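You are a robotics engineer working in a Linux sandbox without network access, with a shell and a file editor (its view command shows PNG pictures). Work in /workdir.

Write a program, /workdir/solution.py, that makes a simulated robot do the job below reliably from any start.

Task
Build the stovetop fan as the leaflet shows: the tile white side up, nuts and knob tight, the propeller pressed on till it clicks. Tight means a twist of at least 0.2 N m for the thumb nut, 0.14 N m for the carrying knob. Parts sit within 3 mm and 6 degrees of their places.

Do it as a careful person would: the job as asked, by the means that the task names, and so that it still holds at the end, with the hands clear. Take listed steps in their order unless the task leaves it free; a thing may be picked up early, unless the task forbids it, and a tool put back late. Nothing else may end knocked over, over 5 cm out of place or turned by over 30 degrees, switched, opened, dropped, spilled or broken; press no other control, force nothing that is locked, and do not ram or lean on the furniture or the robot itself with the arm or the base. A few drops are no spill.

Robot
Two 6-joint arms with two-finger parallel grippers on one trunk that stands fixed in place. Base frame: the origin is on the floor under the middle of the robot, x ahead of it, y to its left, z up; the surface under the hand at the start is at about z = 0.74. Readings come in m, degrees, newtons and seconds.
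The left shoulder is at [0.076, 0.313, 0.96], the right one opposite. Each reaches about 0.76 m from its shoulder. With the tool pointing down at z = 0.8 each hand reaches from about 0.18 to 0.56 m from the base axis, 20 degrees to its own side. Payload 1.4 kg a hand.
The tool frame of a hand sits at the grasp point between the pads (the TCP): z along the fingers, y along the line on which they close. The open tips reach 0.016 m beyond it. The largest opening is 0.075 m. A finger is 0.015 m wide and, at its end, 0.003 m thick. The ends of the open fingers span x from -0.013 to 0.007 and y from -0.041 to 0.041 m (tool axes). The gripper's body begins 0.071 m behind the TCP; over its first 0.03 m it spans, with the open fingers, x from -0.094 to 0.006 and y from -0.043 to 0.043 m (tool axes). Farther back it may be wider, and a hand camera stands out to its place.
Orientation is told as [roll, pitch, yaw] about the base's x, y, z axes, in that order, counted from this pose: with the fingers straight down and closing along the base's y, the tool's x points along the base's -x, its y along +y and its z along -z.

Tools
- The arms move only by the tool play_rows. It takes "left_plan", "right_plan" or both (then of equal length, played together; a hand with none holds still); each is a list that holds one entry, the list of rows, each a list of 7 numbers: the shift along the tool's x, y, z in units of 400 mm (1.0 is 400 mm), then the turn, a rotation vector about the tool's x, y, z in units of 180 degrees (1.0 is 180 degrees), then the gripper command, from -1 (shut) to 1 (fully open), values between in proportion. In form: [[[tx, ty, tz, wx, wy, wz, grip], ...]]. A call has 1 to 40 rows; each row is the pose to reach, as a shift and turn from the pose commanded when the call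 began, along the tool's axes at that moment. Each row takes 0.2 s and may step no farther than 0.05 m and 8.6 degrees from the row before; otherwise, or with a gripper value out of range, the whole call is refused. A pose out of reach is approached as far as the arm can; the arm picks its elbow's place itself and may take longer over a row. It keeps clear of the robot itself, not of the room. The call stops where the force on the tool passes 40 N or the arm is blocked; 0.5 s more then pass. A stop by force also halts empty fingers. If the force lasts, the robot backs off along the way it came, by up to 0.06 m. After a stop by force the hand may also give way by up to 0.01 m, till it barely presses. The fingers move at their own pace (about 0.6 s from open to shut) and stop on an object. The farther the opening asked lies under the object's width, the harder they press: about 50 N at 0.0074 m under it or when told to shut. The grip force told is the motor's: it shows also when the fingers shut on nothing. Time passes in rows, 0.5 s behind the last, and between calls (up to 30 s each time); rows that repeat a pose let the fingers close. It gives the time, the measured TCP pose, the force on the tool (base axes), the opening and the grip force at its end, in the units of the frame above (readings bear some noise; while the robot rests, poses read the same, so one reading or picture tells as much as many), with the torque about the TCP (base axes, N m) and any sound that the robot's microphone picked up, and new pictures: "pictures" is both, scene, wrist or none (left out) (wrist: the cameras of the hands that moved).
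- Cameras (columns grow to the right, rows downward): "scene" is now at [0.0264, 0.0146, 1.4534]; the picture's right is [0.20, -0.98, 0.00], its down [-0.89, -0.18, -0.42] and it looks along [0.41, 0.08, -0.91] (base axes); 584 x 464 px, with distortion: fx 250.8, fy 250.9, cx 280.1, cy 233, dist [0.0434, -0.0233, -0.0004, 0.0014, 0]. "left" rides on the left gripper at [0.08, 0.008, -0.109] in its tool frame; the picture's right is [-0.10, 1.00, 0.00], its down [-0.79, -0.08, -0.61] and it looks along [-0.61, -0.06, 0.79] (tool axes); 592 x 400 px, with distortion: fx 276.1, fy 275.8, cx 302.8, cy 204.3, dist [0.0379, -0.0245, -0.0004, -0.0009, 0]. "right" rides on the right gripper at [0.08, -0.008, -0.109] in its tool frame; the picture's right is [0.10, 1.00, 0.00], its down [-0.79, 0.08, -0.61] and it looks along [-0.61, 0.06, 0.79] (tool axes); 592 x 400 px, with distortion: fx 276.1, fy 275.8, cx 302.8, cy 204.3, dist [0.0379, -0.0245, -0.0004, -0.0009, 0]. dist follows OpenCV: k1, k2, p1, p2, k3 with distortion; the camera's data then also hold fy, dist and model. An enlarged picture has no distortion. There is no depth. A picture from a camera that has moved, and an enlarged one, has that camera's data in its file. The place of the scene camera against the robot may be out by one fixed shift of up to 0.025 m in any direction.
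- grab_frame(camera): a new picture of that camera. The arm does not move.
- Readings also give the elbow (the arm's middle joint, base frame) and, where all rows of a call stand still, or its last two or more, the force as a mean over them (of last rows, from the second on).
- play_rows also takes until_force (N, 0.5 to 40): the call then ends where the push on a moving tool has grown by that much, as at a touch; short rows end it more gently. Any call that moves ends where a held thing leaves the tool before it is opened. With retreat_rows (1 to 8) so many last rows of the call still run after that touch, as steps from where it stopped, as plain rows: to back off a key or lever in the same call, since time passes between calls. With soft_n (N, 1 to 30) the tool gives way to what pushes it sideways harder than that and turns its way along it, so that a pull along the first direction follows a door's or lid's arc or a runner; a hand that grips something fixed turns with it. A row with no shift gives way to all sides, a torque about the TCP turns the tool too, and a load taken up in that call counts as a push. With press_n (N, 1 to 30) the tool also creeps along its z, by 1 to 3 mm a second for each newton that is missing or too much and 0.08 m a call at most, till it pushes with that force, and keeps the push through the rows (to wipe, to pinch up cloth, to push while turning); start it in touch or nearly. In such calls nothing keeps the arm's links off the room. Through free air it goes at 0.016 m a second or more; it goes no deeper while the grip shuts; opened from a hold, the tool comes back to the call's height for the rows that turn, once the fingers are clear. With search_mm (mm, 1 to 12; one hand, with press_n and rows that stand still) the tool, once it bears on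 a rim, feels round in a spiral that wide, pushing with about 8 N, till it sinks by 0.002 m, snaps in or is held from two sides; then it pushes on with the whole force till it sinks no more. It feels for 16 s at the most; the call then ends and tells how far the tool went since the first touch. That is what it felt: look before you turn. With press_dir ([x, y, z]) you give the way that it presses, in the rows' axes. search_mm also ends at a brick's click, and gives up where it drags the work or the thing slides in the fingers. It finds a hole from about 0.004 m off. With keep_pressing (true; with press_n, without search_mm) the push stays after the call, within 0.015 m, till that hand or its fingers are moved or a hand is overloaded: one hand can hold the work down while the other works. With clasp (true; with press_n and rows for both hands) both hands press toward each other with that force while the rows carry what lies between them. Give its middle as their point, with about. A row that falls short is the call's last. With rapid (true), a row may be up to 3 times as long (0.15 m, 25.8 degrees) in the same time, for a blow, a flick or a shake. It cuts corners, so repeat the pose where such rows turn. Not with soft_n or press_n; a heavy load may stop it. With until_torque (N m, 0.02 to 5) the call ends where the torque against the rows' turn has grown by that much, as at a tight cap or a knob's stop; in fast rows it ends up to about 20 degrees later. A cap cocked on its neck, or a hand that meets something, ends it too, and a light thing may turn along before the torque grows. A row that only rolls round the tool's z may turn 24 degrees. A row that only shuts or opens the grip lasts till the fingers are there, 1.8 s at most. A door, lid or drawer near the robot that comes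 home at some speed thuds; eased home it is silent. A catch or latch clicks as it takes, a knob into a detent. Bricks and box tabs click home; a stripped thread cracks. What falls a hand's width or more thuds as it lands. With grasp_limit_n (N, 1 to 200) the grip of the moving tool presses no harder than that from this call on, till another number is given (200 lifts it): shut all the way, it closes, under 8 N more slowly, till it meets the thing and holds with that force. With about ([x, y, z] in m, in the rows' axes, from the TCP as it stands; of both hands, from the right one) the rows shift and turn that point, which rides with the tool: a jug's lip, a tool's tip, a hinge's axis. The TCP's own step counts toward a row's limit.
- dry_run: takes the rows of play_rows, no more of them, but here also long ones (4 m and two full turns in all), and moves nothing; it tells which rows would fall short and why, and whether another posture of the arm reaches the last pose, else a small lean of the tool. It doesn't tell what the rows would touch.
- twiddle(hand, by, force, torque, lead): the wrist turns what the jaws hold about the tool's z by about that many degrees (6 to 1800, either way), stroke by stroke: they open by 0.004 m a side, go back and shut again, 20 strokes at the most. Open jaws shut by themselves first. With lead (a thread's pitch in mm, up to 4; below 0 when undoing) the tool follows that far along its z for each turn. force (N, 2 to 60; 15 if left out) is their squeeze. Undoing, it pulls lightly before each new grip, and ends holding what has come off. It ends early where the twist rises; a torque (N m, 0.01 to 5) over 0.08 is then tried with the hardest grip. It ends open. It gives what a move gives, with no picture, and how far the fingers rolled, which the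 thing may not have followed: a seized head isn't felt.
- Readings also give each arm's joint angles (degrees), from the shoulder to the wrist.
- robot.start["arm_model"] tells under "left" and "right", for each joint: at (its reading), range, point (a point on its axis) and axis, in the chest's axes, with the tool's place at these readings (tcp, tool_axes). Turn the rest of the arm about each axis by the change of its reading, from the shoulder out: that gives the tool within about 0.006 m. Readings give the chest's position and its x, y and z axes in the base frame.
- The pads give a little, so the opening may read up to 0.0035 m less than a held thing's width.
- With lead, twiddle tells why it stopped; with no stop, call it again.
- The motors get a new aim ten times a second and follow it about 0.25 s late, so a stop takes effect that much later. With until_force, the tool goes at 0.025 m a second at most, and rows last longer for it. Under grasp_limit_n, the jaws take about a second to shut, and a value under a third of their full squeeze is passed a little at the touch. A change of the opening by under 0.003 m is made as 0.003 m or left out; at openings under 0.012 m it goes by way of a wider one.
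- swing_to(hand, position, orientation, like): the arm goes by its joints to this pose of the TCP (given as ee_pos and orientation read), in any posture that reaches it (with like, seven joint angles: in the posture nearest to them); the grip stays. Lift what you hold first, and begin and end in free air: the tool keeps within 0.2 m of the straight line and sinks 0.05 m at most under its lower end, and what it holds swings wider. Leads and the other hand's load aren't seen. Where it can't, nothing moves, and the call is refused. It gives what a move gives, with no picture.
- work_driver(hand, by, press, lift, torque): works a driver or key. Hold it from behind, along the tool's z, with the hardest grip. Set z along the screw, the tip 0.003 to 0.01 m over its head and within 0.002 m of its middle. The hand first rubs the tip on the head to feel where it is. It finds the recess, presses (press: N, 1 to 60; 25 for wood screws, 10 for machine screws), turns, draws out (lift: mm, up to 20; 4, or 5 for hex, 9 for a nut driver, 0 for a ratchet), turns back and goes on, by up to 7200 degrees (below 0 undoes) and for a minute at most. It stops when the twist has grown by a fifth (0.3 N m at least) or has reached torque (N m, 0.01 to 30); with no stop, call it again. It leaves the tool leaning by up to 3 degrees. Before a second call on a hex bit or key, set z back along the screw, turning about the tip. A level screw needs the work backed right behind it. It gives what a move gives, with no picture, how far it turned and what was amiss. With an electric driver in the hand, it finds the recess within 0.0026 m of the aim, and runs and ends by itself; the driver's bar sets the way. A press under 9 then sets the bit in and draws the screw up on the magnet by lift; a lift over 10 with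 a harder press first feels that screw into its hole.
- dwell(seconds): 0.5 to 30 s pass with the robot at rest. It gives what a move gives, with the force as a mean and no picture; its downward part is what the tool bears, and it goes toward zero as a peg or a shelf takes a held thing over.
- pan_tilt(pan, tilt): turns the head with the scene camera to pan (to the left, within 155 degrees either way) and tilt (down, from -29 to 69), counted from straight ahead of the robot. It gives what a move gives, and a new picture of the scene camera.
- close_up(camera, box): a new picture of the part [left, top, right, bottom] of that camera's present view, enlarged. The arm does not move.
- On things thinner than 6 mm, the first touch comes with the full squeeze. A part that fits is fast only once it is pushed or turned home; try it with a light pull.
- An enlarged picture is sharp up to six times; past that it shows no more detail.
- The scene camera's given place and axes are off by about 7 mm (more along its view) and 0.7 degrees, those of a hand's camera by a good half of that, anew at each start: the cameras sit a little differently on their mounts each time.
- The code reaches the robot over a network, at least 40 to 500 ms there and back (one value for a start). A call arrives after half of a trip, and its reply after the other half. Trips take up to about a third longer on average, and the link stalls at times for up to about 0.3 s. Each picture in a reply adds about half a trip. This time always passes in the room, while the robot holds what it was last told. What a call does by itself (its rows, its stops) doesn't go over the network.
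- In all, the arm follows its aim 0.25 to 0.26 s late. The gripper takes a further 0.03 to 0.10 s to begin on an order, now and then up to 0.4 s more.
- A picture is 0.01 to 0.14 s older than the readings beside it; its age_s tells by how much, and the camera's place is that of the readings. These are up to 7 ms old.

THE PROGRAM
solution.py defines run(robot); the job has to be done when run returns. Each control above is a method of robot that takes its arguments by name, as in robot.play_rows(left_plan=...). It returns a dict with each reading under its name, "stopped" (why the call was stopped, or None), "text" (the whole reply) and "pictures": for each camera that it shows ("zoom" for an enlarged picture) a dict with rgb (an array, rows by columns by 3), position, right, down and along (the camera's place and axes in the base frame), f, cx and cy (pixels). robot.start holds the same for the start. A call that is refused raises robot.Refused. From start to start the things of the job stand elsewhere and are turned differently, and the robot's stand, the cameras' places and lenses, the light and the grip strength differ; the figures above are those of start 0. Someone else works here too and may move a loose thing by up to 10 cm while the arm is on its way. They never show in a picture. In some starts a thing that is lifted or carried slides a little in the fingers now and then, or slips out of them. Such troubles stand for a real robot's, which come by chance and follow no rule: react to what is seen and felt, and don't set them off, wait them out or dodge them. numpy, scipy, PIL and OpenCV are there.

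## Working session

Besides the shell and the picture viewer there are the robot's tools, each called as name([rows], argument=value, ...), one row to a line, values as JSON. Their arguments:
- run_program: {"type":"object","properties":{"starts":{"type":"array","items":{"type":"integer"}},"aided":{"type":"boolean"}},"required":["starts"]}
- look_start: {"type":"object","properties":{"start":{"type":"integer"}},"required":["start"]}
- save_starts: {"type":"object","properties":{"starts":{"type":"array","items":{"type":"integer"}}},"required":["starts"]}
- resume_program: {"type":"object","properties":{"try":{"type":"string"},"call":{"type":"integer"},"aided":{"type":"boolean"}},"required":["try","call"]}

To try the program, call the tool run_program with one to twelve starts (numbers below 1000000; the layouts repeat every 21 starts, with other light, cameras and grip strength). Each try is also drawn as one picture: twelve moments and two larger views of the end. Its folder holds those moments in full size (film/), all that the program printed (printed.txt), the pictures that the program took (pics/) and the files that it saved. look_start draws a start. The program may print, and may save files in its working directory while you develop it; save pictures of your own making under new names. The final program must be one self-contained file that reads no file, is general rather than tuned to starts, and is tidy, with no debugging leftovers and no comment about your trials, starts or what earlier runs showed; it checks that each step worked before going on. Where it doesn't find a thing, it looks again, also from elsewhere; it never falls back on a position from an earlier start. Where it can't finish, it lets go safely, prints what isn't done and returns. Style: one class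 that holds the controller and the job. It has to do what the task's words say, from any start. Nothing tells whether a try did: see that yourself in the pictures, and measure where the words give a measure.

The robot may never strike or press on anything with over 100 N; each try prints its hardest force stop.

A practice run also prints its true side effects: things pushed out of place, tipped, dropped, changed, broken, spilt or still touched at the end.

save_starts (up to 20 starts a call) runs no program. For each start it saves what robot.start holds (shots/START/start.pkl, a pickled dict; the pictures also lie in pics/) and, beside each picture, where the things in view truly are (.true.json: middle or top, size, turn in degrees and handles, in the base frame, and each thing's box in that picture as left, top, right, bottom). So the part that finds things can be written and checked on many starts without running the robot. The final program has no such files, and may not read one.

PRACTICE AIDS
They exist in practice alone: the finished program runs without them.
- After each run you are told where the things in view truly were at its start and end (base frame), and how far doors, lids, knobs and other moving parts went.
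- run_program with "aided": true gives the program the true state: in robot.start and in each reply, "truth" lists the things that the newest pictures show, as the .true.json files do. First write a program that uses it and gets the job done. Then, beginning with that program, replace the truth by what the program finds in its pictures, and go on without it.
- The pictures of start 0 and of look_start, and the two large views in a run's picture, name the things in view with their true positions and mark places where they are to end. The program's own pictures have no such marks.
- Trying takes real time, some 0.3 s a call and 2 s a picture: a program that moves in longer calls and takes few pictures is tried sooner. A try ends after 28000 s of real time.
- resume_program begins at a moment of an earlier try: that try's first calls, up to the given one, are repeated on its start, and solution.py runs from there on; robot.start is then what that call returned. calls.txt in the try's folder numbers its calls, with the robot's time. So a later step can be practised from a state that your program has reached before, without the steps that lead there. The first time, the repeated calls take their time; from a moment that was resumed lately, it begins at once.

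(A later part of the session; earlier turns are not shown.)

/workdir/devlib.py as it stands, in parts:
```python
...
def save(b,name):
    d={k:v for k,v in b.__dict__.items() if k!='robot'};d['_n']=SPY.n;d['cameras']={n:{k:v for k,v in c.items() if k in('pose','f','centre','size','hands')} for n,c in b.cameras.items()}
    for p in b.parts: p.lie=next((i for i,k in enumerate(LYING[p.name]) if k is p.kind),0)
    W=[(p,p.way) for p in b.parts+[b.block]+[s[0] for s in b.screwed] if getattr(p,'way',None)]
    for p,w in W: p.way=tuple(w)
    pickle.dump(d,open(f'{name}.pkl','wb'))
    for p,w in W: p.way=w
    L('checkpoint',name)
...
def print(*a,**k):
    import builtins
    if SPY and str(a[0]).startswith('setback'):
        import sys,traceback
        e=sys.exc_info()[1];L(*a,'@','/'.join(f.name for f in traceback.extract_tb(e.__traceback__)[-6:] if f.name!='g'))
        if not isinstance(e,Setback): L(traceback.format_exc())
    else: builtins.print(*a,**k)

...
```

```bash
cd /workdir && cmp solution.py final_v9.py && ls runs/076_start100 runs/076_start100/film && head -c 1500 runs/076_start100/calls.txt && echo && cat runs/076_start106/printed.txt
```

```text
runs/076_start100:
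calls.txt
film
film.png
pics
printed.txt
solution.py

runs/076_start100/film:
00_0s.png
01_68s.png
02_142s.png
03_226s.png
04_384s.png
05_599s.png
06_968s.png
07_1200s.png
08_1483s.png
09_1829s.png
10_2264s.png
11_2711s.png
1 3.1 s play_rows
2 4.3 s play_rows
3 4.6 s close_up
4 8.3 s play_rows
5 9.5 s play_rows
6 9.7 s close_up
7 11.5 s pan_tilt
8 15.7 s play_rows
9 19.7 s play_rows
10 20.0 s close_up
11 20.4 s close_up
12 20.8 s close_up
13 21.2 s close_up
14 21.6 s close_up
15 22.0 s close_up
16 22.4 s close_up
17 22.8 s close_up
18 23.8 s close_up
19 26.8 s close_up
20 28.2 s close_up
21 31.3 s close_up
22 33.6 s close_up
23 34.7 s close_up
24 35.4 s close_up
25 36.0 s close_up
26 36.5 s close_up
27 37.1 s close_up
28 37.8 s close_up
29 38.3 s close_up
30 44.2 s play_rows
31 45.4 s play_rows
32 45.6 s close_up
33 58.3 s play_rows
34 58.5 s close_up
35 68.2 s play_rows
36 68.4 s close_up
37 77.5 s play_rows
38 77.7 s close_up
39 86.6 s play_rows
40 93.5 s play_rows
41 94.6 s play_rows
42 94.9 s close_up
43 107.0 s play_rows
44 107.3 s close_up
45 116.3 s play_rows
46 116.6 s close_up
47 124.0 s play_rows
48 124.3 s close_up
49 134.5 s play_rows
50 134.7 s close_up
51 135.1 s close_up
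52 135.4 s close_up
53 135.8 s close_up
54 136.2 s close_up
55 136.6 s close_up
56 137.0 s close_up
57 137.4 s close_up
58 138.6 s close_up
59 141.6 s close_up
60 143.1 s close_up
61 146.2 s close_up
62 148.5 s close_up
63 149.6 s close_up
64 150.2 s close_up
65 150.8 s close_up
66 151.4 s close_up
67 152.0 s close_up
68 152.6 s close_up
69 155.6 s play_rows
70 161.2 s play_rows
71 161.5 s close_up
72 163.7 s play_rows
73 164.0 s close_up
74 166.3 s play_rows
75 166.6 s close_up
76 168.3 s play_rows
77 168.5 s clo
setback: the nut is not where it was
setback: the propeller does not click
the fan is built
```

View /workdir/runs/076_start100/film.png

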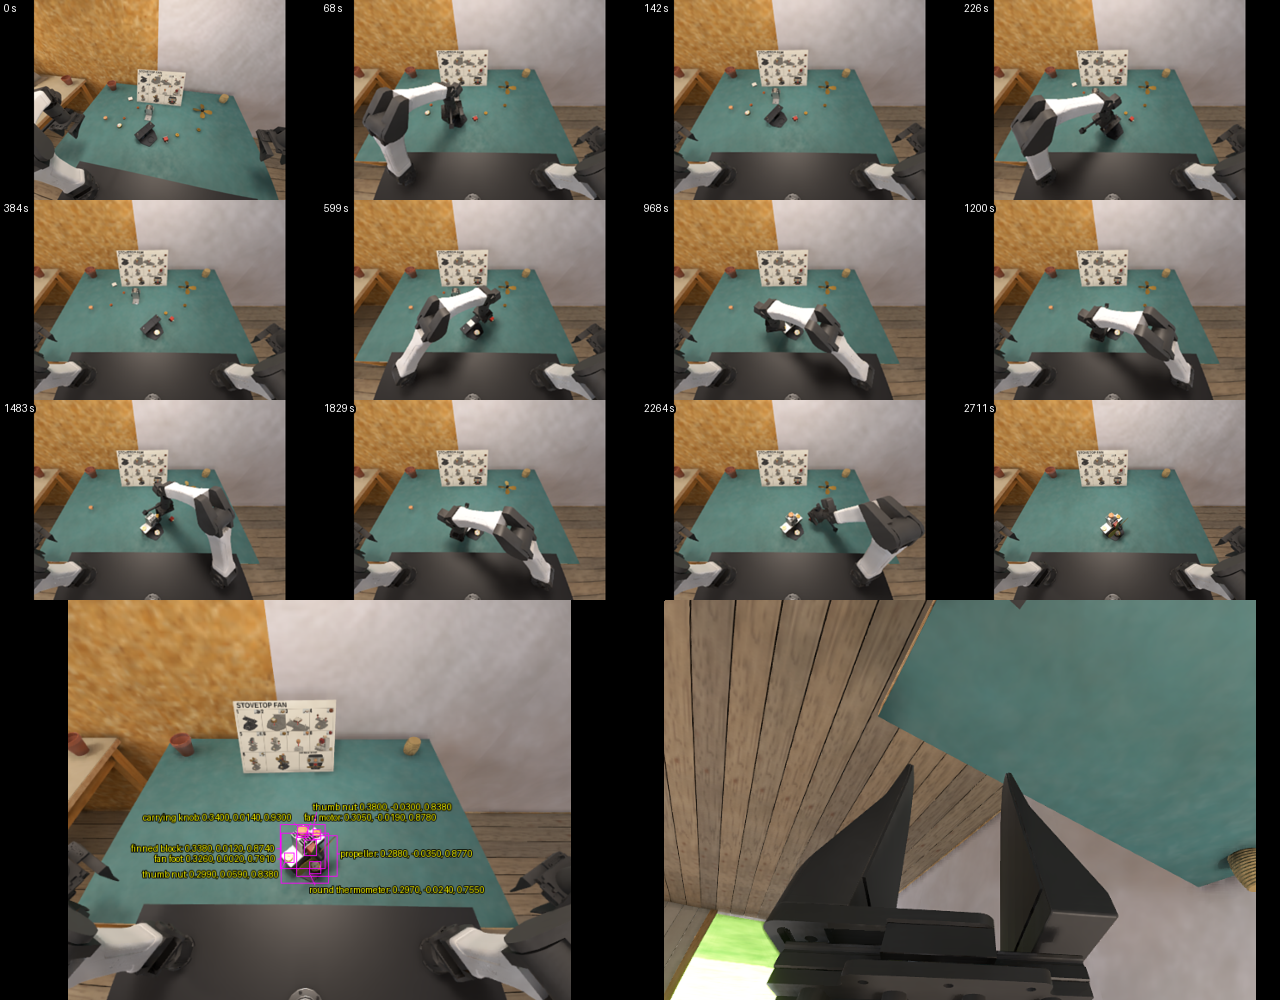

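```bash
cd /workdir && cat > tmp/ends076.py <<'EOF'
import numpy as np
E={
100:dict(foot=(.326,.002,.791,-47),th=(.297,-.024,.755,110),tile=(.339,.014,.819,-137),block=(.338,.012,.874,-47),motor=(.305,-.019,.878,-47),n1=(.299,.059,.838,0),n2=(.38,-.03,.838,0),knob=(.34,.014,.93,0),prop=(.288,-.035,.877,-40)),
101:dict(foot=(.32,.01,.791,-43),th=(.293,-.018,.755,-47),block=(.331,.021,.874,-43),motor=(.3,-.011,.878,-43),n1=(.289,.065,.838,0),n2=(.376,-.017,.838,0),knob=(.333,.023,.93,0),prop=(.284,-.029,.877,-44)),
102:dict(foot=(.345,-.008,.791,-45),th=(.317,-.036,.755,136),tile=(.358,.005,.819,135),block=(.356,.002,.874,-45),motor=(.325,-.03,.878,-45),n1=(.316,.047,.838,0),n2=(.401,-.037,.838,0),knob=(.359,.004,.93,0),prop=(.308,-.047,.877,143)),
103:dict(foot=(.341,-.002,.791,-45),th=(.312,-.029,.755,-111),tile=(.354,.011,.819,-135),block=(.352,.009,.874,-45),motor=(.321,-.023,.878,-45),n1=(.312,.054,.838,0),n2=(.396,-.031,.838,0),knob=(.355,.011,.93,0),prop=(.304,-.04,.877,-41)),
104:dict(foot=(.365,.002,.791,-43),th=(.338,-.027,.755,-47),tile=(.377,.015,.819,-133),block=(.376,.012,.874,-43),motor=(.345,-.02,.878,-43),n1=(.334,.057,.838,0),n2=(.421,-.026,.838,0),knob=(.378,.015,.93,0),prop=(.329,-.038,.877,136)),
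105:dict(foot=(.342,.002,.791,-45),th=(.314,-.026,.755,-38),tile=(.354,.015,.819,-135),block=(.353,.013,.874,-45),motor=(.321,-.019,.878,-45),n1=(.312,.058,.838,0),n2=(.397,-.027,.838,0),knob=(.355,.015,.93,0),prop=(.305,-.036,.877,-46)),
106:dict(foot=(.35,.001,.791,-44),th=(.323,-.027,.755,-117),tile=(.363,.015,.819,-133),block=(.361,.012,.874,-43),motor=(.331,-.021,.878,-43),n1=(.32,.056,.838,0),n2=(.406,-.027,.838,0),knob=(.364,.014,.93,0),prop=(.315,-.039,.877,-35)),
107:dict(foot=(.34,.006,.791,-43),th=(.313,-.023,.755,75),tile=(.353,.019,.819,137),block=(.351,.017,.874,-43),motor=(.32,-.015,.878,-43),n1=(.309,.06,.838,0),n2=(.396,-.022,.838,0),knob=(.353,.019,.93,0),prop=(.304,-.033,.877,146)),
108:dict(foot=(.331,.006,.791,-45),th=(.303,-.022,.755,-89),tile=(.344,.019,.819,-45),block=(.342,.016,.874,-45),motor=(.311,-.015,.878,-45),n1=(.302,.061,.838,0),n2=(.387,-.023,.838,0),knob=(.345,.019,.93,0),prop=(.294,-.032,.877,-40)),
109:dict(foot=(.33,.002,.791,-46),th=(.301,-.026,.755,-61),tile=(.343,.015,.819,44),block=(.341,.011,.874,-46),motor=(.308,-.019,.878,-46),n1=(.302,.058,.838,0),n2=(.385,-.029,.838,0),knob=(.343,.014,.93,0),prop=(.291,-.036,.877,140)),
110:dict(foot=(.342,-.009,.791,-44),th=(.315,-.037,.755,27),tile=(.354,.005,.819,46),block=(.352,.002,.874,-45),motor=(.321,-.029,.878,-45),n1=(.312,.047,.838,0),n2=(.398,-.037,.838,0),knob=(.355,.005,.93,0),prop=(.303,-.046,.877,-37)),
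111:dict(foot=(.341,-.012,.791,-44),th=(.313,-.041,.755,105),block=(.352,-.002,.874,-44),motor=(.32,-.033,.878,-44),n1=(.31,.043,.838,0),n2=(.396,-.041,.838,0),knob=(.354,.001,.93,0),prop=(.304,-.05,.877,-45)),
}
for k in 'th tile block n1 n2 knob motor prop'.split():
    R=[]
    for s,e in E.items():
        if k not in e: continue
        f=e['foot'];a=np.radians(f[3]);d=(np.array(e[k][:3])-f[:3])*1000
        R.append([np.cos(a)*d[0]+np.sin(a)*d[1],-np.sin(a)*d[0]+np.cos(a)*d[1],d[2]])
    R=np.array(R);m=np.median(R,0)
    print(k,len(R),m.round(1),'max dev',np.linalg.norm(R-m,axis=1).max().round(1))
EOF
python3 tmp/ends076.py; ls runs/076_start100/pics | wc -l; ls runs/076_start100/pics | tail -8; cat src/o_a_screwing.py
```

```text
th 12 [ -0.  -39.6 -36. ] max dev 1.4
tile 10 [-0.  18.4 28. ] max dev 1.0
block 12 [ 0.6 15.2 83. ] max dev 1.2
n1 12 [-60.1  18.7  47. ] max dev 0.8
n2 12 [59.9 18.4 47. ] max dev 1.1
knob 12 [  0.6  18.4 139. ] max dev 1.2
motor 12 [  0.2 -29.4  87. ] max dev 1.5
prop 12 [  0.7 -53.1  86. ] max dev 3.1
1324
994_zoom.json
994_zoom.png
995_zoom.json
995_zoom.png
997_zoom.json
997_zoom.png
998_zoom.json
998_zoom.png
    # ------------------------------------------------------------ nuts and knob

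    def sweep(self, arm, part, seat):
        """The tool's poses on the fan along the longest stroke in which it has room to turn the part on."""
        best = []
        for tilt in (0, 10):
            ways = [Way(arm.side, azimuth % 360, tilt) for azimuth in range(720, 0, -SWEEP_STEP)]
            efforts = dict(self.efforts(part, self.foot.pose @ seat, set(ways), 3, part.kind.width + 8))
            for easy, run in itertools.groupby(ways, lambda way: efforts.get(way, 99) - tilt < 30):
                run = list(run)
                if easy:
                    best = max(best, run[max(0, len(run) // 2 - 12):][:25], key=len)
        return [seat @ grasp(part.kind, way) for way in best]

    def twist(self, arm):
        """The torque with which the tool turns something on, the wrist's own friction included."""
        return -arm.torque @ self.tool(arm)[:3, 2]

    def straddle(self, arm, part, tool):
        """Centres the open fingers on a part of the fan; the tool's pose is given on the fan."""
        for allowed in (1.8, 1.8, 1.8, 1.8, 6):
            self.look_at_fan(arm, apply(tool, part.kind.pad))
            goal = self.foot.pose @ tool
            if np.linalg.norm(apply(goal, part.kind.pad) - apply(self.tool(arm), part.kind.pad)) < allowed:
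                return
            self.nudge(arm, goal, part.kind.pad, np.diag([1, 1, 1, .5, .5, .2]), False)
        raise Setback(f"the fingers do not get round the {part.name}")

    def run_down(self, arm, part, sweep, strokes):
        """Turns the part with so many strokes of a light grip, or till it begins to resist."""
        wide, light = part.kind.width + 8, part.width - 2
        path = [self.joints(arm, self.foot.pose @ tool) for tool in sweep]
        for _ in range(strokes):
            back = self.lead(arm, path[::-1], 1)
            forth = self.lead(arm, path[1:], 1, path[0], back[-1])
            part.height -= descent(sweep)
            self.insist(arm, [arm.aim, *back, back[-1], back[-1], *forth],
                        [wide] * (len(back) + 2) + [light] * (len(forth) + 1))
            if self.twist(arm) > RESISTING:
                part.height = 0
                break
        self.let_go(arm, wide)

    def tighten(self, arm, part, sweep, torque):
        """One stroke in small steps, with a hard grip that also presses the fan to the table. It ends
        at the torque, or where the fingers or the fan slip."""
        self.follow(arm, [self.joints(arm, self.foot.pose @ tool) for tool in sweep[::-1]], 1, False)
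        self.straddle(arm, part, sweep[0])
        self.grip(arm, 0)
        if abs(arm.width - part.kind.width) > 4:
            raise Setback(f"the fingers do not hold the {part.name}")
        tool, last, twists, turned, strained = self.tool(arm), arm.q, [0, 0], 0, 0
        axis = shift(*apply(tool, part.kind.pad))
        self.bear(arm, -PRESS * Z, part.kind.pad)
        self.insist(arm, self.lead(arm, [last] * 3, 1))
        while turned < SWEEP_STEP * (len(sweep) - 1) and strained < 22:
            if np.mean(twists[-2:]) > torque or twists[-1] > torque + .06:
                break
            step = np.clip(25 * (torque - max(twists[-1], part.twist)), 1.5, 9)
            turned, strained = turned + step, (strained + step) * (max(twists[-2:]) > RESISTING)
            q = self.joints(arm, axis @ turn(Z, -turned) @ inv(axis) @ tool)
            self.bear(arm, -PRESS * Z, part.kind.pad)
            self.insist(arm, self.lead(arm, [q], 1, last, arm.aim))
            last = q
            twists.append(self.twist(arm))
        part.twist = max(np.convolve(twists, [.5, .5]).max(), max(twists) - .06)
        self.let_go(arm, part.kind.width + 8)

    def screw_down(self, part, seat, torque):
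        """Runs a part that sits on its stud down the thread, and tightens it. Gives the arm that did it."""
        fan = self.foot
        arm, sweep = max(((arm, self.sweep(arm, part, seat @ shift(z=2.5))) for arm in self.arms.values()),
                         key=lambda choice: len(choice[1]))
        if len(sweep) < 5:
            raise Setback(f"there is no room to turn the {part.name}")
        self.park(self.other(arm))
        self.grip(arm, part.kind.width + 16)
        half = sweep[len(sweep) // 2:]
        self.travel(arm, fan.pose @ shift(z=22) @ half[0])
        self.look_at_fan(arm, seat[:3, 3], 15)
        self.slide(arm, fan.pose @ half[0], free=False)
        self.straddle(arm, part, half[0])
        self.grip(arm, part.kind.width + 8)
        self.follow(arm, [self.joints(arm, fan.pose @ tool) for tool in half[1:]], 1, False)
        while part.height - .35 > descent(sweep):
            self.look_at_fan(arm, seat[:3, 3])
            self.run_down(arm, part, sweep, int(min(part.height - .35, 2) / descent(sweep)))
        for _ in range(int(3 / descent(sweep))):
            if part.twist < torque - .05:
                self.look_at_fan(arm, seat[:3, 3])
                self.tighten(arm, part, sweep, torque)
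        tight, part.twist, part.height = part.twist >= torque - .05, min(part.twist, torque - .1), 0
        self.slide(arm, shift(z=25) @ self.tool(arm))
        if not tight:
            raise Setback(f"the {part.name} does not get tight")
        return arm
```

```bash
cd /workdir && cat src/o_z_pressing.py src/p_job.py; ls pics | head -40
```

```text
    # ------------------------------------------------------------ the propeller

    def shove(self, goal):
        """Slides the fan over the table to this pose, by its fins or else by its plate, unless it is about there."""
        fan, off = self.foot, to_twist(inv(self.foot.pose) @ goal)
        if np.hypot(*off[:2]) < 35 and abs(off[5]) < 15:
            return
        part, seat = (self.block, self.seats["block"]) if "block" in self.seats else (fan, np.eye(4))
        ways = [way for way in self.ways(part, (0, 20)) if part is fan or way.azimuth % 180]
        ways = [way for way in self.usable(part, fan.pose @ seat, ways, 2, 100)
                if joint_margin(self.joints(self.arms[way.side], goal @ seat @ grasp(part.kind, way))) > 8]
        if not ways:
            raise Setback("no hand can move the fan")
        arm, tool = self.arms[ways[0].side], seat @ grasp(part.kind, ways[0])
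        self.park(self.other(arm))
        self.grip(arm, OPEN)
        self.travel(arm, fan.pose @ shift(z=50) @ tool)
        self.look_at_fan(arm, apply(tool, part.kind.pad), 15)
        self.slide(arm, fan.pose @ tool, free=False)
        self.straddle(arm, part, tool)
        self.grip(arm, 0)
        self.slide(arm, upright(goal, fan.pose[2, 3]) @ inv(upright(fan.pose)) @ self.tool(arm), .3, False)
        fan.pose = upright(self.tool(arm) @ inv(tool), fan.pose[2, 3])
        self.let_go(arm, OPEN)
        self.slide(arm, shift(z=50) @ self.tool(arm))
        self.look_at_fan(arm, apply(tool, part.kind.pad), 15)

    def brace(self, arm, seat):
        """Grips the fins from behind, in line with this seat."""
        fan, block = self.foot, self.block
        tools = [shift(0, 18, seat[2, 3]) @ pointing(-90, tilt) @ shift(*-block.kind.pad) for tilt in (80, 70, 60)]
        tool = max(tools, key=lambda tool: min(10, joint_margin(self.joints(arm, fan.pose @ tool))))
        self.grip(arm, OPEN)
        self.travel(arm, fan.pose @ shift(y=40) @ tool)
        self.look_at_fan(arm, tool[:3, 3], 15)
        self.slide(arm, fan.pose @ tool, free=False)
        self.straddle(arm, block, tool)
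        self.grip(arm, 0)
        if abs(arm.width - block.kind.width) > 5:
            raise Setback("the fingers do not hold the fins")

    def thread_on(self, arm, seat, rise):
        """Steers the held part onto its shaft, as far as it slides freely."""
        point, pushes = arm.load.in_hand[:3, 3], 0
        self.slide(arm, self.hand_for(arm, seat @ shift(z=rise + 7)))
        for _ in range(60):
            x, y, z = self.watch(arm, seat)[:3, 3]
            pushes += z < rise - 1.3
            if z < 3.5 or pushes > 5:
                return
            axes = (self.foot.pose @ seat)[:3, :3]
            weights = np.diag([1, 1, .45, .32, .32, .1]) @ np.kron(np.eye(2), axes.T)
            if pushes or np.hypot(x, y) < np.interp(z - rise, (-.5, .5, 3, 13), (1.5, .9, .9, 6)):
                goal = shift(*-axes @ [x, y + .5 * bool(pushes), 4]) @ self.tool(arm)
            else:
                goal = self.hand_for(arm, seat @ shift(z=max(z, rise + 2.5)))
            self.nudge(arm, goal, point, weights, z > rise + 4, LEVEL_SCATTER)
        raise Setback(f"the {arm.load.name} does not go on its shaft")

    def squeeze(self, stances, force):
        """Both hands push toward each other along the fan's axis, from these joint angles."""
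        plans = {}
        for arm, sign in ((self.front, 1), (self.rear, -1)):
            self.bear(arm, sign * force * self.foot.pose[:3, 1] - 2 * Z, [0, 0, 10])
            aim = within_limits(stances[arm.side] + self.allowance(arm, arm.q))
            plans[arm.side + "_plan"] = [self.rows(arm, [*np.linspace(arm.aim, aim, 9)[1:], aim, aim], [0] * 10)]
            arm.aim = aim
        reply = self.call("play_rows", **plans)
        if reply["stopped"]:
            for arm in self.arms.values():
                arm.aim, arm.adrift = arm.q, True
        return reply

    def press_on(self, part, seat):
        """One hand holds the fins, and the other presses the part on its shaft, harder and harder till it clicks."""
        fan, front, rear = self.foot, self.front, self.rear
        self.bring(part, seat, 12, (-10, -20), [front.side], 14)
        self.post(rear, apply(seat, [0, 0, 16]), (25, 35, 15), (40,), 290)
        self.enlist(self.head, apply(seat, [0, 0, 16]))
        self.watch(front, seat, 15)
        self.thread_on(front, seat, 11.8)
        fan.pose, self.viewers = rear.fan, []
        self.brace(rear, seat)
        stances = {side: arm.q for side, arm in self.arms.items()}
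        for force in range(4, 57, 4):
            reply = self.squeeze(stances, force)
            if reply.get("heard") or reply["stopped"]:
                break
        for share in (.5, 0):
            self.squeeze(stances, force * share)
        if not reply.get("heard"):
            raise Setback(f"the {part.name} does not click")
        self.release(front, part.kind.opening)
        self.let_go(rear, OPEN)
        for arm in (front, rear):
            self.slide(arm, self.tool(arm) @ shift(z=-40))
        self.park(rear)
        return front
    # ------------------------------------------------------------ the job

    def get_ready(self):
        """Finds out where the cameras and the tools truly are, and where the parts lie."""
        for arm in self.arms.values():
            self.find_mount(arm)
        self.cameras["scene"] = make_picture(self.call("pan_tilt", pan=0, tilt=55)["pictures"]["scene"])
        self.survey()
        if self.foot.pose is None:
            self.search(self.foot)
        self.calibrate()
        self.survey()

    def choose(self, name):
        """The loose part of that name that lies on the fan already, or else nearest to it."""
        def distance(part):
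            return np.inf if part.pose is None else np.linalg.norm((part.pose - self.foot.pose)[:2, 3])

        return min((part for part in self.parts if part.name == name), key=distance)

    def review(self, part, seat, travel):
        """After a setback: looks whether a part that was let go on the fan, or may be lost, sits in its place."""
        seat = seat @ shift(z=travel / 2)
        error = self.measure(None, part, seat)
        part.pose, part.fitted = (None, False) if error is None else (self.foot.pose @ seat @ error, True)
        return part.fitted and is_seated(part.kind, error, travel / 2)

    def fit(self, name, seat, place, *details, torque=0, site=SITE):
        """Places a part of that name by the given means, tightens it if it has a thread, checks it, and
        counts it to the fan from then on."""
        fan, part, arm, travel = self.foot, self.choose(name), None, THREAD if torque else 0
        doubtful = part.fitted or part.pose is None or self.setbacks % 4 == 3
        if not (doubtful and self.review(part, seat, travel)):
            self.shove(site)
            if not part.fitted:
                self.make_ready(part)
            part.height, part.twist = travel, 0
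            arm = place(part, seat @ shift(z=travel), *details)
            if torque:
                self.confirm(arm, part, seat @ shift(z=travel))
        if torque:
            arm = self.screw_down(part, seat, torque)
        self.seats[name] = self.confirm(arm, part, seat)
        fan.shape = union(fan.shape, moved(part.shape, self.seats[name]))
        self.parts = [other for other in self.parts if other is not part]
        self.screwed += [(part, seat, torque)] * bool(torque)

    def retighten(self, count):
        """Tries so many of the parts that were screwed on first, as later work may have eased them."""
        self.shove(SITE)
        for part, seat, torque in self.screwed[:count]:
            self.screw_down(part, seat, torque)

    def steps(self):
        """The leaflet's steps, by name."""
        def spacer(x):
            self.fit("spacer", shift(x, 0, 74), self.insert, 29, (0, 10, 20))

        def block():
            self.fit("block", shift(0, 0, 84), self.insert, 19, (0, 10, 20), [self.rear.side])

        def nut(x):
            self.fit("nut", shift(x, 0, 90.6), self.insert, 7, (30, 35, 40), [self.front.side], 2.5, torque=.43)

        def knob():
            self.fit("knob", self.seats["block"] @ shift(z=91.5), self.insert, 3.2, (0, 10, 15), SIDES, 2.5, torque=.34)

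        def motor():
            self.fit("motor", self.seats["block"] @ shift(0, -26.4, 39.6), self.slot_in, 28.2, (40, 45))

        def propeller():
            self.fit("propeller", self.seats["motor"] @ shift(0, -31.5, 15) @ turn(X, 90), self.press_on, site=ABEAM)
            self.foot.shape = union(self.foot.shape, moved(PROPELLER_ROOM, self.seats["propeller"]))

        return {
            "finding the parts": self.get_ready,
            "the foot": self.set_up_foot,
            "the thermometer": lambda: self.fit("thermometer", shift(0, -58, 8), self.lean_in, 5, (35, 40), 7, 1, -Y),
            "the tile": lambda: self.fit("tile", shift(0, 0, 73.4), self.lean_in, 2.9, (0, 10, 20), 4.5, -3.5),
            "the first spacer": lambda: spacer(60),
            "the second spacer": lambda: spacer(-60),
            "the finned block": block,
            "the first thumb nut": lambda: nut(-60),
            "the second thumb nut": lambda: nut(60),
            "the check of the first nut": lambda: self.retighten(1),
            "the knob": knob,
            "the motor": motor,
            "the propeller": propeller,
            "the last check of the nuts": lambda: self.retighten(2),
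        }

    def free_hands(self):
        """Puts down what the hands hold, and draws them back."""
        self.viewers = []
        for arm in self.arms.values():
            part = arm.load
            self.ease(arm)
            if part is not None and arm.width < 3:
                part.pose, part.hand, arm.load, arm.sag = None, None, None, arm.bare_sag
        for arm in sorted(self.arms.values(), key=lambda arm: arm.load is None):
            if arm.load is not None:
                self.slide(arm, shift(*35 * (self.tool(arm) @ arm.load.in_hand)[:3, 2]) @ self.tool(arm), free=False)
            elif self.room(arm)(arm.q) < 20 or self.tool(arm)[2, 3] < TABLE + 120:
                self.grip(arm, min(OPEN, arm.width + 12))
                self.withdraw(arm)
        for arm in self.arms.values():
            if arm.load is not None:
                self.park(self.other(arm))
                self.put(arm.load, self.plan_hop(arm.load, [arm.load.way])[1])

    def attempt(self, task):
        """Does a task; after a setback, frees the hands, looks round and tries again. Tells whether it worked."""
        for self.setbacks in range(8):
            try:
                if self.setbacks:
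                    self.free_hands()
                    self.survey()
                task()
                return True
            except (Setback, self.robot.Refused, *MISHAPS) as setback:
                print(f"setback: {setback}")
                self.fallen.add(self.handled)
        return False

    def clear_away(self):
        self.free_hands()
        for arm in self.arms.values():
            self.park(arm)

    def build(self):
        left = self.steps()
        for name, step in list(left.items()):
            if not self.attempt(step):
                break
            del left[name]
        self.attempt(self.clear_away)
        print("not done: " + ", ".join(left) if left else "the fan is built")


def run(robot):
    FanBuilder(robot).build()
```

```bash
cd /workdir && cat >> tmp/ends076.py <<'EOF'
print('propeller relative to the motor')
for s,e in E.items():
    f=e['motor'];a=np.radians(f[3]);d=(np.array(e['prop'][:3])-f[:3])*1000
    print(s,np.round([np.cos(a)*d[0]+np.sin(a)*d[1],-np.sin(a)*d[0]+np.cos(a)*d[1],d[2]],1), (e['prop'][3]-f[3]+90)%180-90)
EOF
python3 tmp/ends076.py | tail -13; grep -n -i "propeller" src/c_parts.py src/b_shapes.py src/l_looking.py src/n_fitting.py; grep -n -A22 "def propeller" src/c_parts.py; grep -n -A16 "def is_seated" src/*.py;  grep -n -A22 "def confirm" src/*.py; ls pics tmp | head -60; for s in 100 101 106; do ls runs/076_start$s/pics/*.png | sed 's/.*\///' | sort -n | tail -4 | tr '\n' ' '; echo; done
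```

```text
propeller relative to the motor
100 [  0.1 -23.3  -1. ] 7
101 [  0.6 -24.1  -1. ] -1
102 [ -0. -24.  -1.] 8
103 [ -0. -24.  -1.] 4
104 [  0.6 -24.1  -1. ] -1
105 [  0.7 -23.3  -1. ] -1
106 [  0.6 -24.1  -1. ] 8
107 [  0.6 -24.1  -1. ] 9
108 [ -0. -24.  -1.] 5
109 [  0.4 -24.   -1. ] 6
110 [ -0.7 -24.7  -1. ] 8
111 [  0.3 -23.3  -1. ] -1
src/c_parts.py:49:def propeller_shape():
src/c_parts.py:78:    "propeller": kind(propeller_shape(), BRASS, (.15, .2, .45), 150, (0, 0, 8), 90, 20.8, (0, 0, 21), 13),
src/c_parts.py:124:    if name in ("foot", "propeller"):
49:def propeller_shape():
50-    side = np.c_[[10, 25, 40, 52, 64, 74, 78, 79.2], [5.5, 10.8, 16.5, 19.2, 17.9, 15.5, 10.1, 5]]
51-    blade = prism(np.r_[side * [1, -1], side[::-1]], -.5, .5, 3, sides=0, cue=WARM)
52-    blade = moved(dict(blade, crease=0 * blade["crease"]), shift(z=7.4) @ turn(X, 17.6))
53-    return union(*[moved(blade, turn(Z, angle)) for angle in (0, 90, 180, 270)],
54-                 prism(circle(10.4), 0, 25.5, 1, top=0, bottom=.3, cue=DARK),
55-                 rim(circle(10.4), 25.5, 1, cue=DARK, crease=0), rim(circle(6.5), 29.3, 1, .5, cue=DARK, crease=0))
56-
57-
58-def kind(shape, colour, spread, size, middle, period, width, grip, floor, azimuths=range(0, 360, 15), pad=(0, 0, 11),
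59-         slack=(2.5, 4), widest=None, weight=0, stand_off=0, nearer=0):
60-    """A kind of part. It shows as a patch of that colour and size round its middle, and looks the
61-    same after a turn by its period (0: any turn). It is that wide where it is gripped (or widest,
62-    if the fingers meet a flange), with the tool's point pad at its point grip, the finger tips above
63-    its floor, from one of the azimuths; a sloping tool stands off by so much for each degree. It counts
64-    as seated if it is shifted and tilted by less than the slack. It hides its stud from the camera,
65-    and so finds it that much nearer than it seems."""
66-    gripped = np.linalg.norm(shape["point"][:, :2] - grip[:2], axis=1) < width / 2 + 1
67-    return SimpleNamespace(shape=shape, colour=colour, spread=spread, size=size, middle=np.array(middle, float),
68-                           period=period, width=width, grip=grip, floor=floor, azimuths=azimuths, pad=np.array(pad),
69-                           slack=slack, keyed=len(azimuths) <= 4, opening=min(75, width + 30),
70-                           widest=widest or width, weight=weight, top=shape["point"][gripped, 2].max(),
71-                           stand_off=stand_off, nearer=nearer, rest=np.eye(4), onto=None, white=colour == WHITE or None)
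src/c_parts.py:151:def is_seated(kind, error, travel=0):
src/c_parts.py-152-    """Whether a part that is this far off its seat sits in it; it may be higher or lower by the travel."""
src/c_parts.py-153-    (x, y, z), (shifted, tilted) = error[:3, 3], kind.slack
src/c_parts.py-154-    return np.linalg.norm([x, y, max(0, abs(z) - travel)]) < shifted and angle_between(error[:3, 2], Z) < tilted
src/n_fitting.py:233:    def confirm(self, arm, part, seat):
src/n_fitting.py-234-        """Checks that the part sits in its place; gives that place, with the turn that the part has in it."""
src/n_fitting.py-235-        yaw = heading((inv(self.foot.pose @ seat) @ part.pose)[:3, 0])
src/n_fitting.py-236-        seat = seat @ turn(Z, yaw - wrap(yaw, part.kind.period if part.kind.keyed else 1e-3))
src/n_fitting.py-237-        error = self.measure(arm, part, seat)
src/n_fitting.py-238-        if error is None or not is_seated(part.kind, error):
src/n_fitting.py-239-            raise Setback(f"the {part.name} does not sit in its place")
src/n_fitting.py-240-        return seat @ standing(*to_twist(error)[[0, 1, 5]] / 2, 0)
pics:

tmp:
O.pkl
V.pkl
V2.pkl
abeam.py
chart.png
chart.py
chart2.py
col.py
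dbg.py
disc.png
disc.py
ends076.py
f1.py
first.py
fix7.py
fix8.py
fix9.py
kn.py
kn2.py
kn3.py
lag.py
m.jpg
m.png
m1.txt
m2.png
m2.txt
m3.png
mk2.py
nutcal.py
nutcal2.py
nutover.pkl
prop.py
prop2.py
prop3.py
prop4.py
psc.py
q20.py
r0.py
r19.py
reach.py
room.py
sinks.py
top.txt
w.py
1481_zoom.png 1482_zoom.png 1484_zoom.png 1485_zoom.png 
1627_zoom.png 1628_zoom.png 1630_zoom.png 1631_zoom.png 
1548_zoom.png 1549_zoom.png 1551_zoom.png 1552_zoom.png 
```

```bash
cd /workdir && cat > tmp/lastviews.py <<'EOF'
import sys,glob,os
from PIL import Image, ImageDraw
run=sys.argv[1]
ds=sorted(glob.glob(f'runs/{run}_start*'))
W=320
im=Image.new('RGB',(4*W,3*W))
for i,d in enumerate(ds):
    f=sorted(glob.glob(d+'/film/*.png'))[-1]
    a=Image.open(f).convert('RGB')
    w,h=a.size
    c=a.crop((int(w*.39),int(h*.49),int(w*.39)+int(w*.2),int(h*.49)+int(w*.2))).resize((W,W),Image.LANCZOS)
    ImageDraw.Draw(c).text((4,4),os.path.basename(d),fill='yellow')
    im.paste(c,(i%4*W,i//4*W))
im.save('tmp/last.png'); print(a.size)
EOF
python3 tmp/lastviews.py 076
python3 - <<'EOF'
import glob,re
from PIL import Image
fs=sorted(glob.glob('/workdir/runs/076_start106/pics/*.png'),key=lambda f:int(re.findall(r'(\d+)_',f.split('/')[-1])[0]))
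sel=fs[-72::6]
print([f.split('/')[-1] for f in sel])
im=Image.new('RGB',(4*320,3*300))
for i,f in enumerate(sel):
    a=Image.open(f).convert('RGB');a.thumbnail((320,300));im.paste(a,(i%4*320,i//4*300))
im.save('/workdir/tmp/last2.png')
EOF
```

```text
(640, 400)
['1412_zoom.png', '1420_zoom.png', '1427_zoom.png', '1434_zoom.png', '1441_zoom.png', '1469_zoom.png', '1480_zoom.png', '1489_zoom.png', '1503_zoom.png', '1513_zoom.png', '1534_zoom.png', '1545_zoom.png']
```

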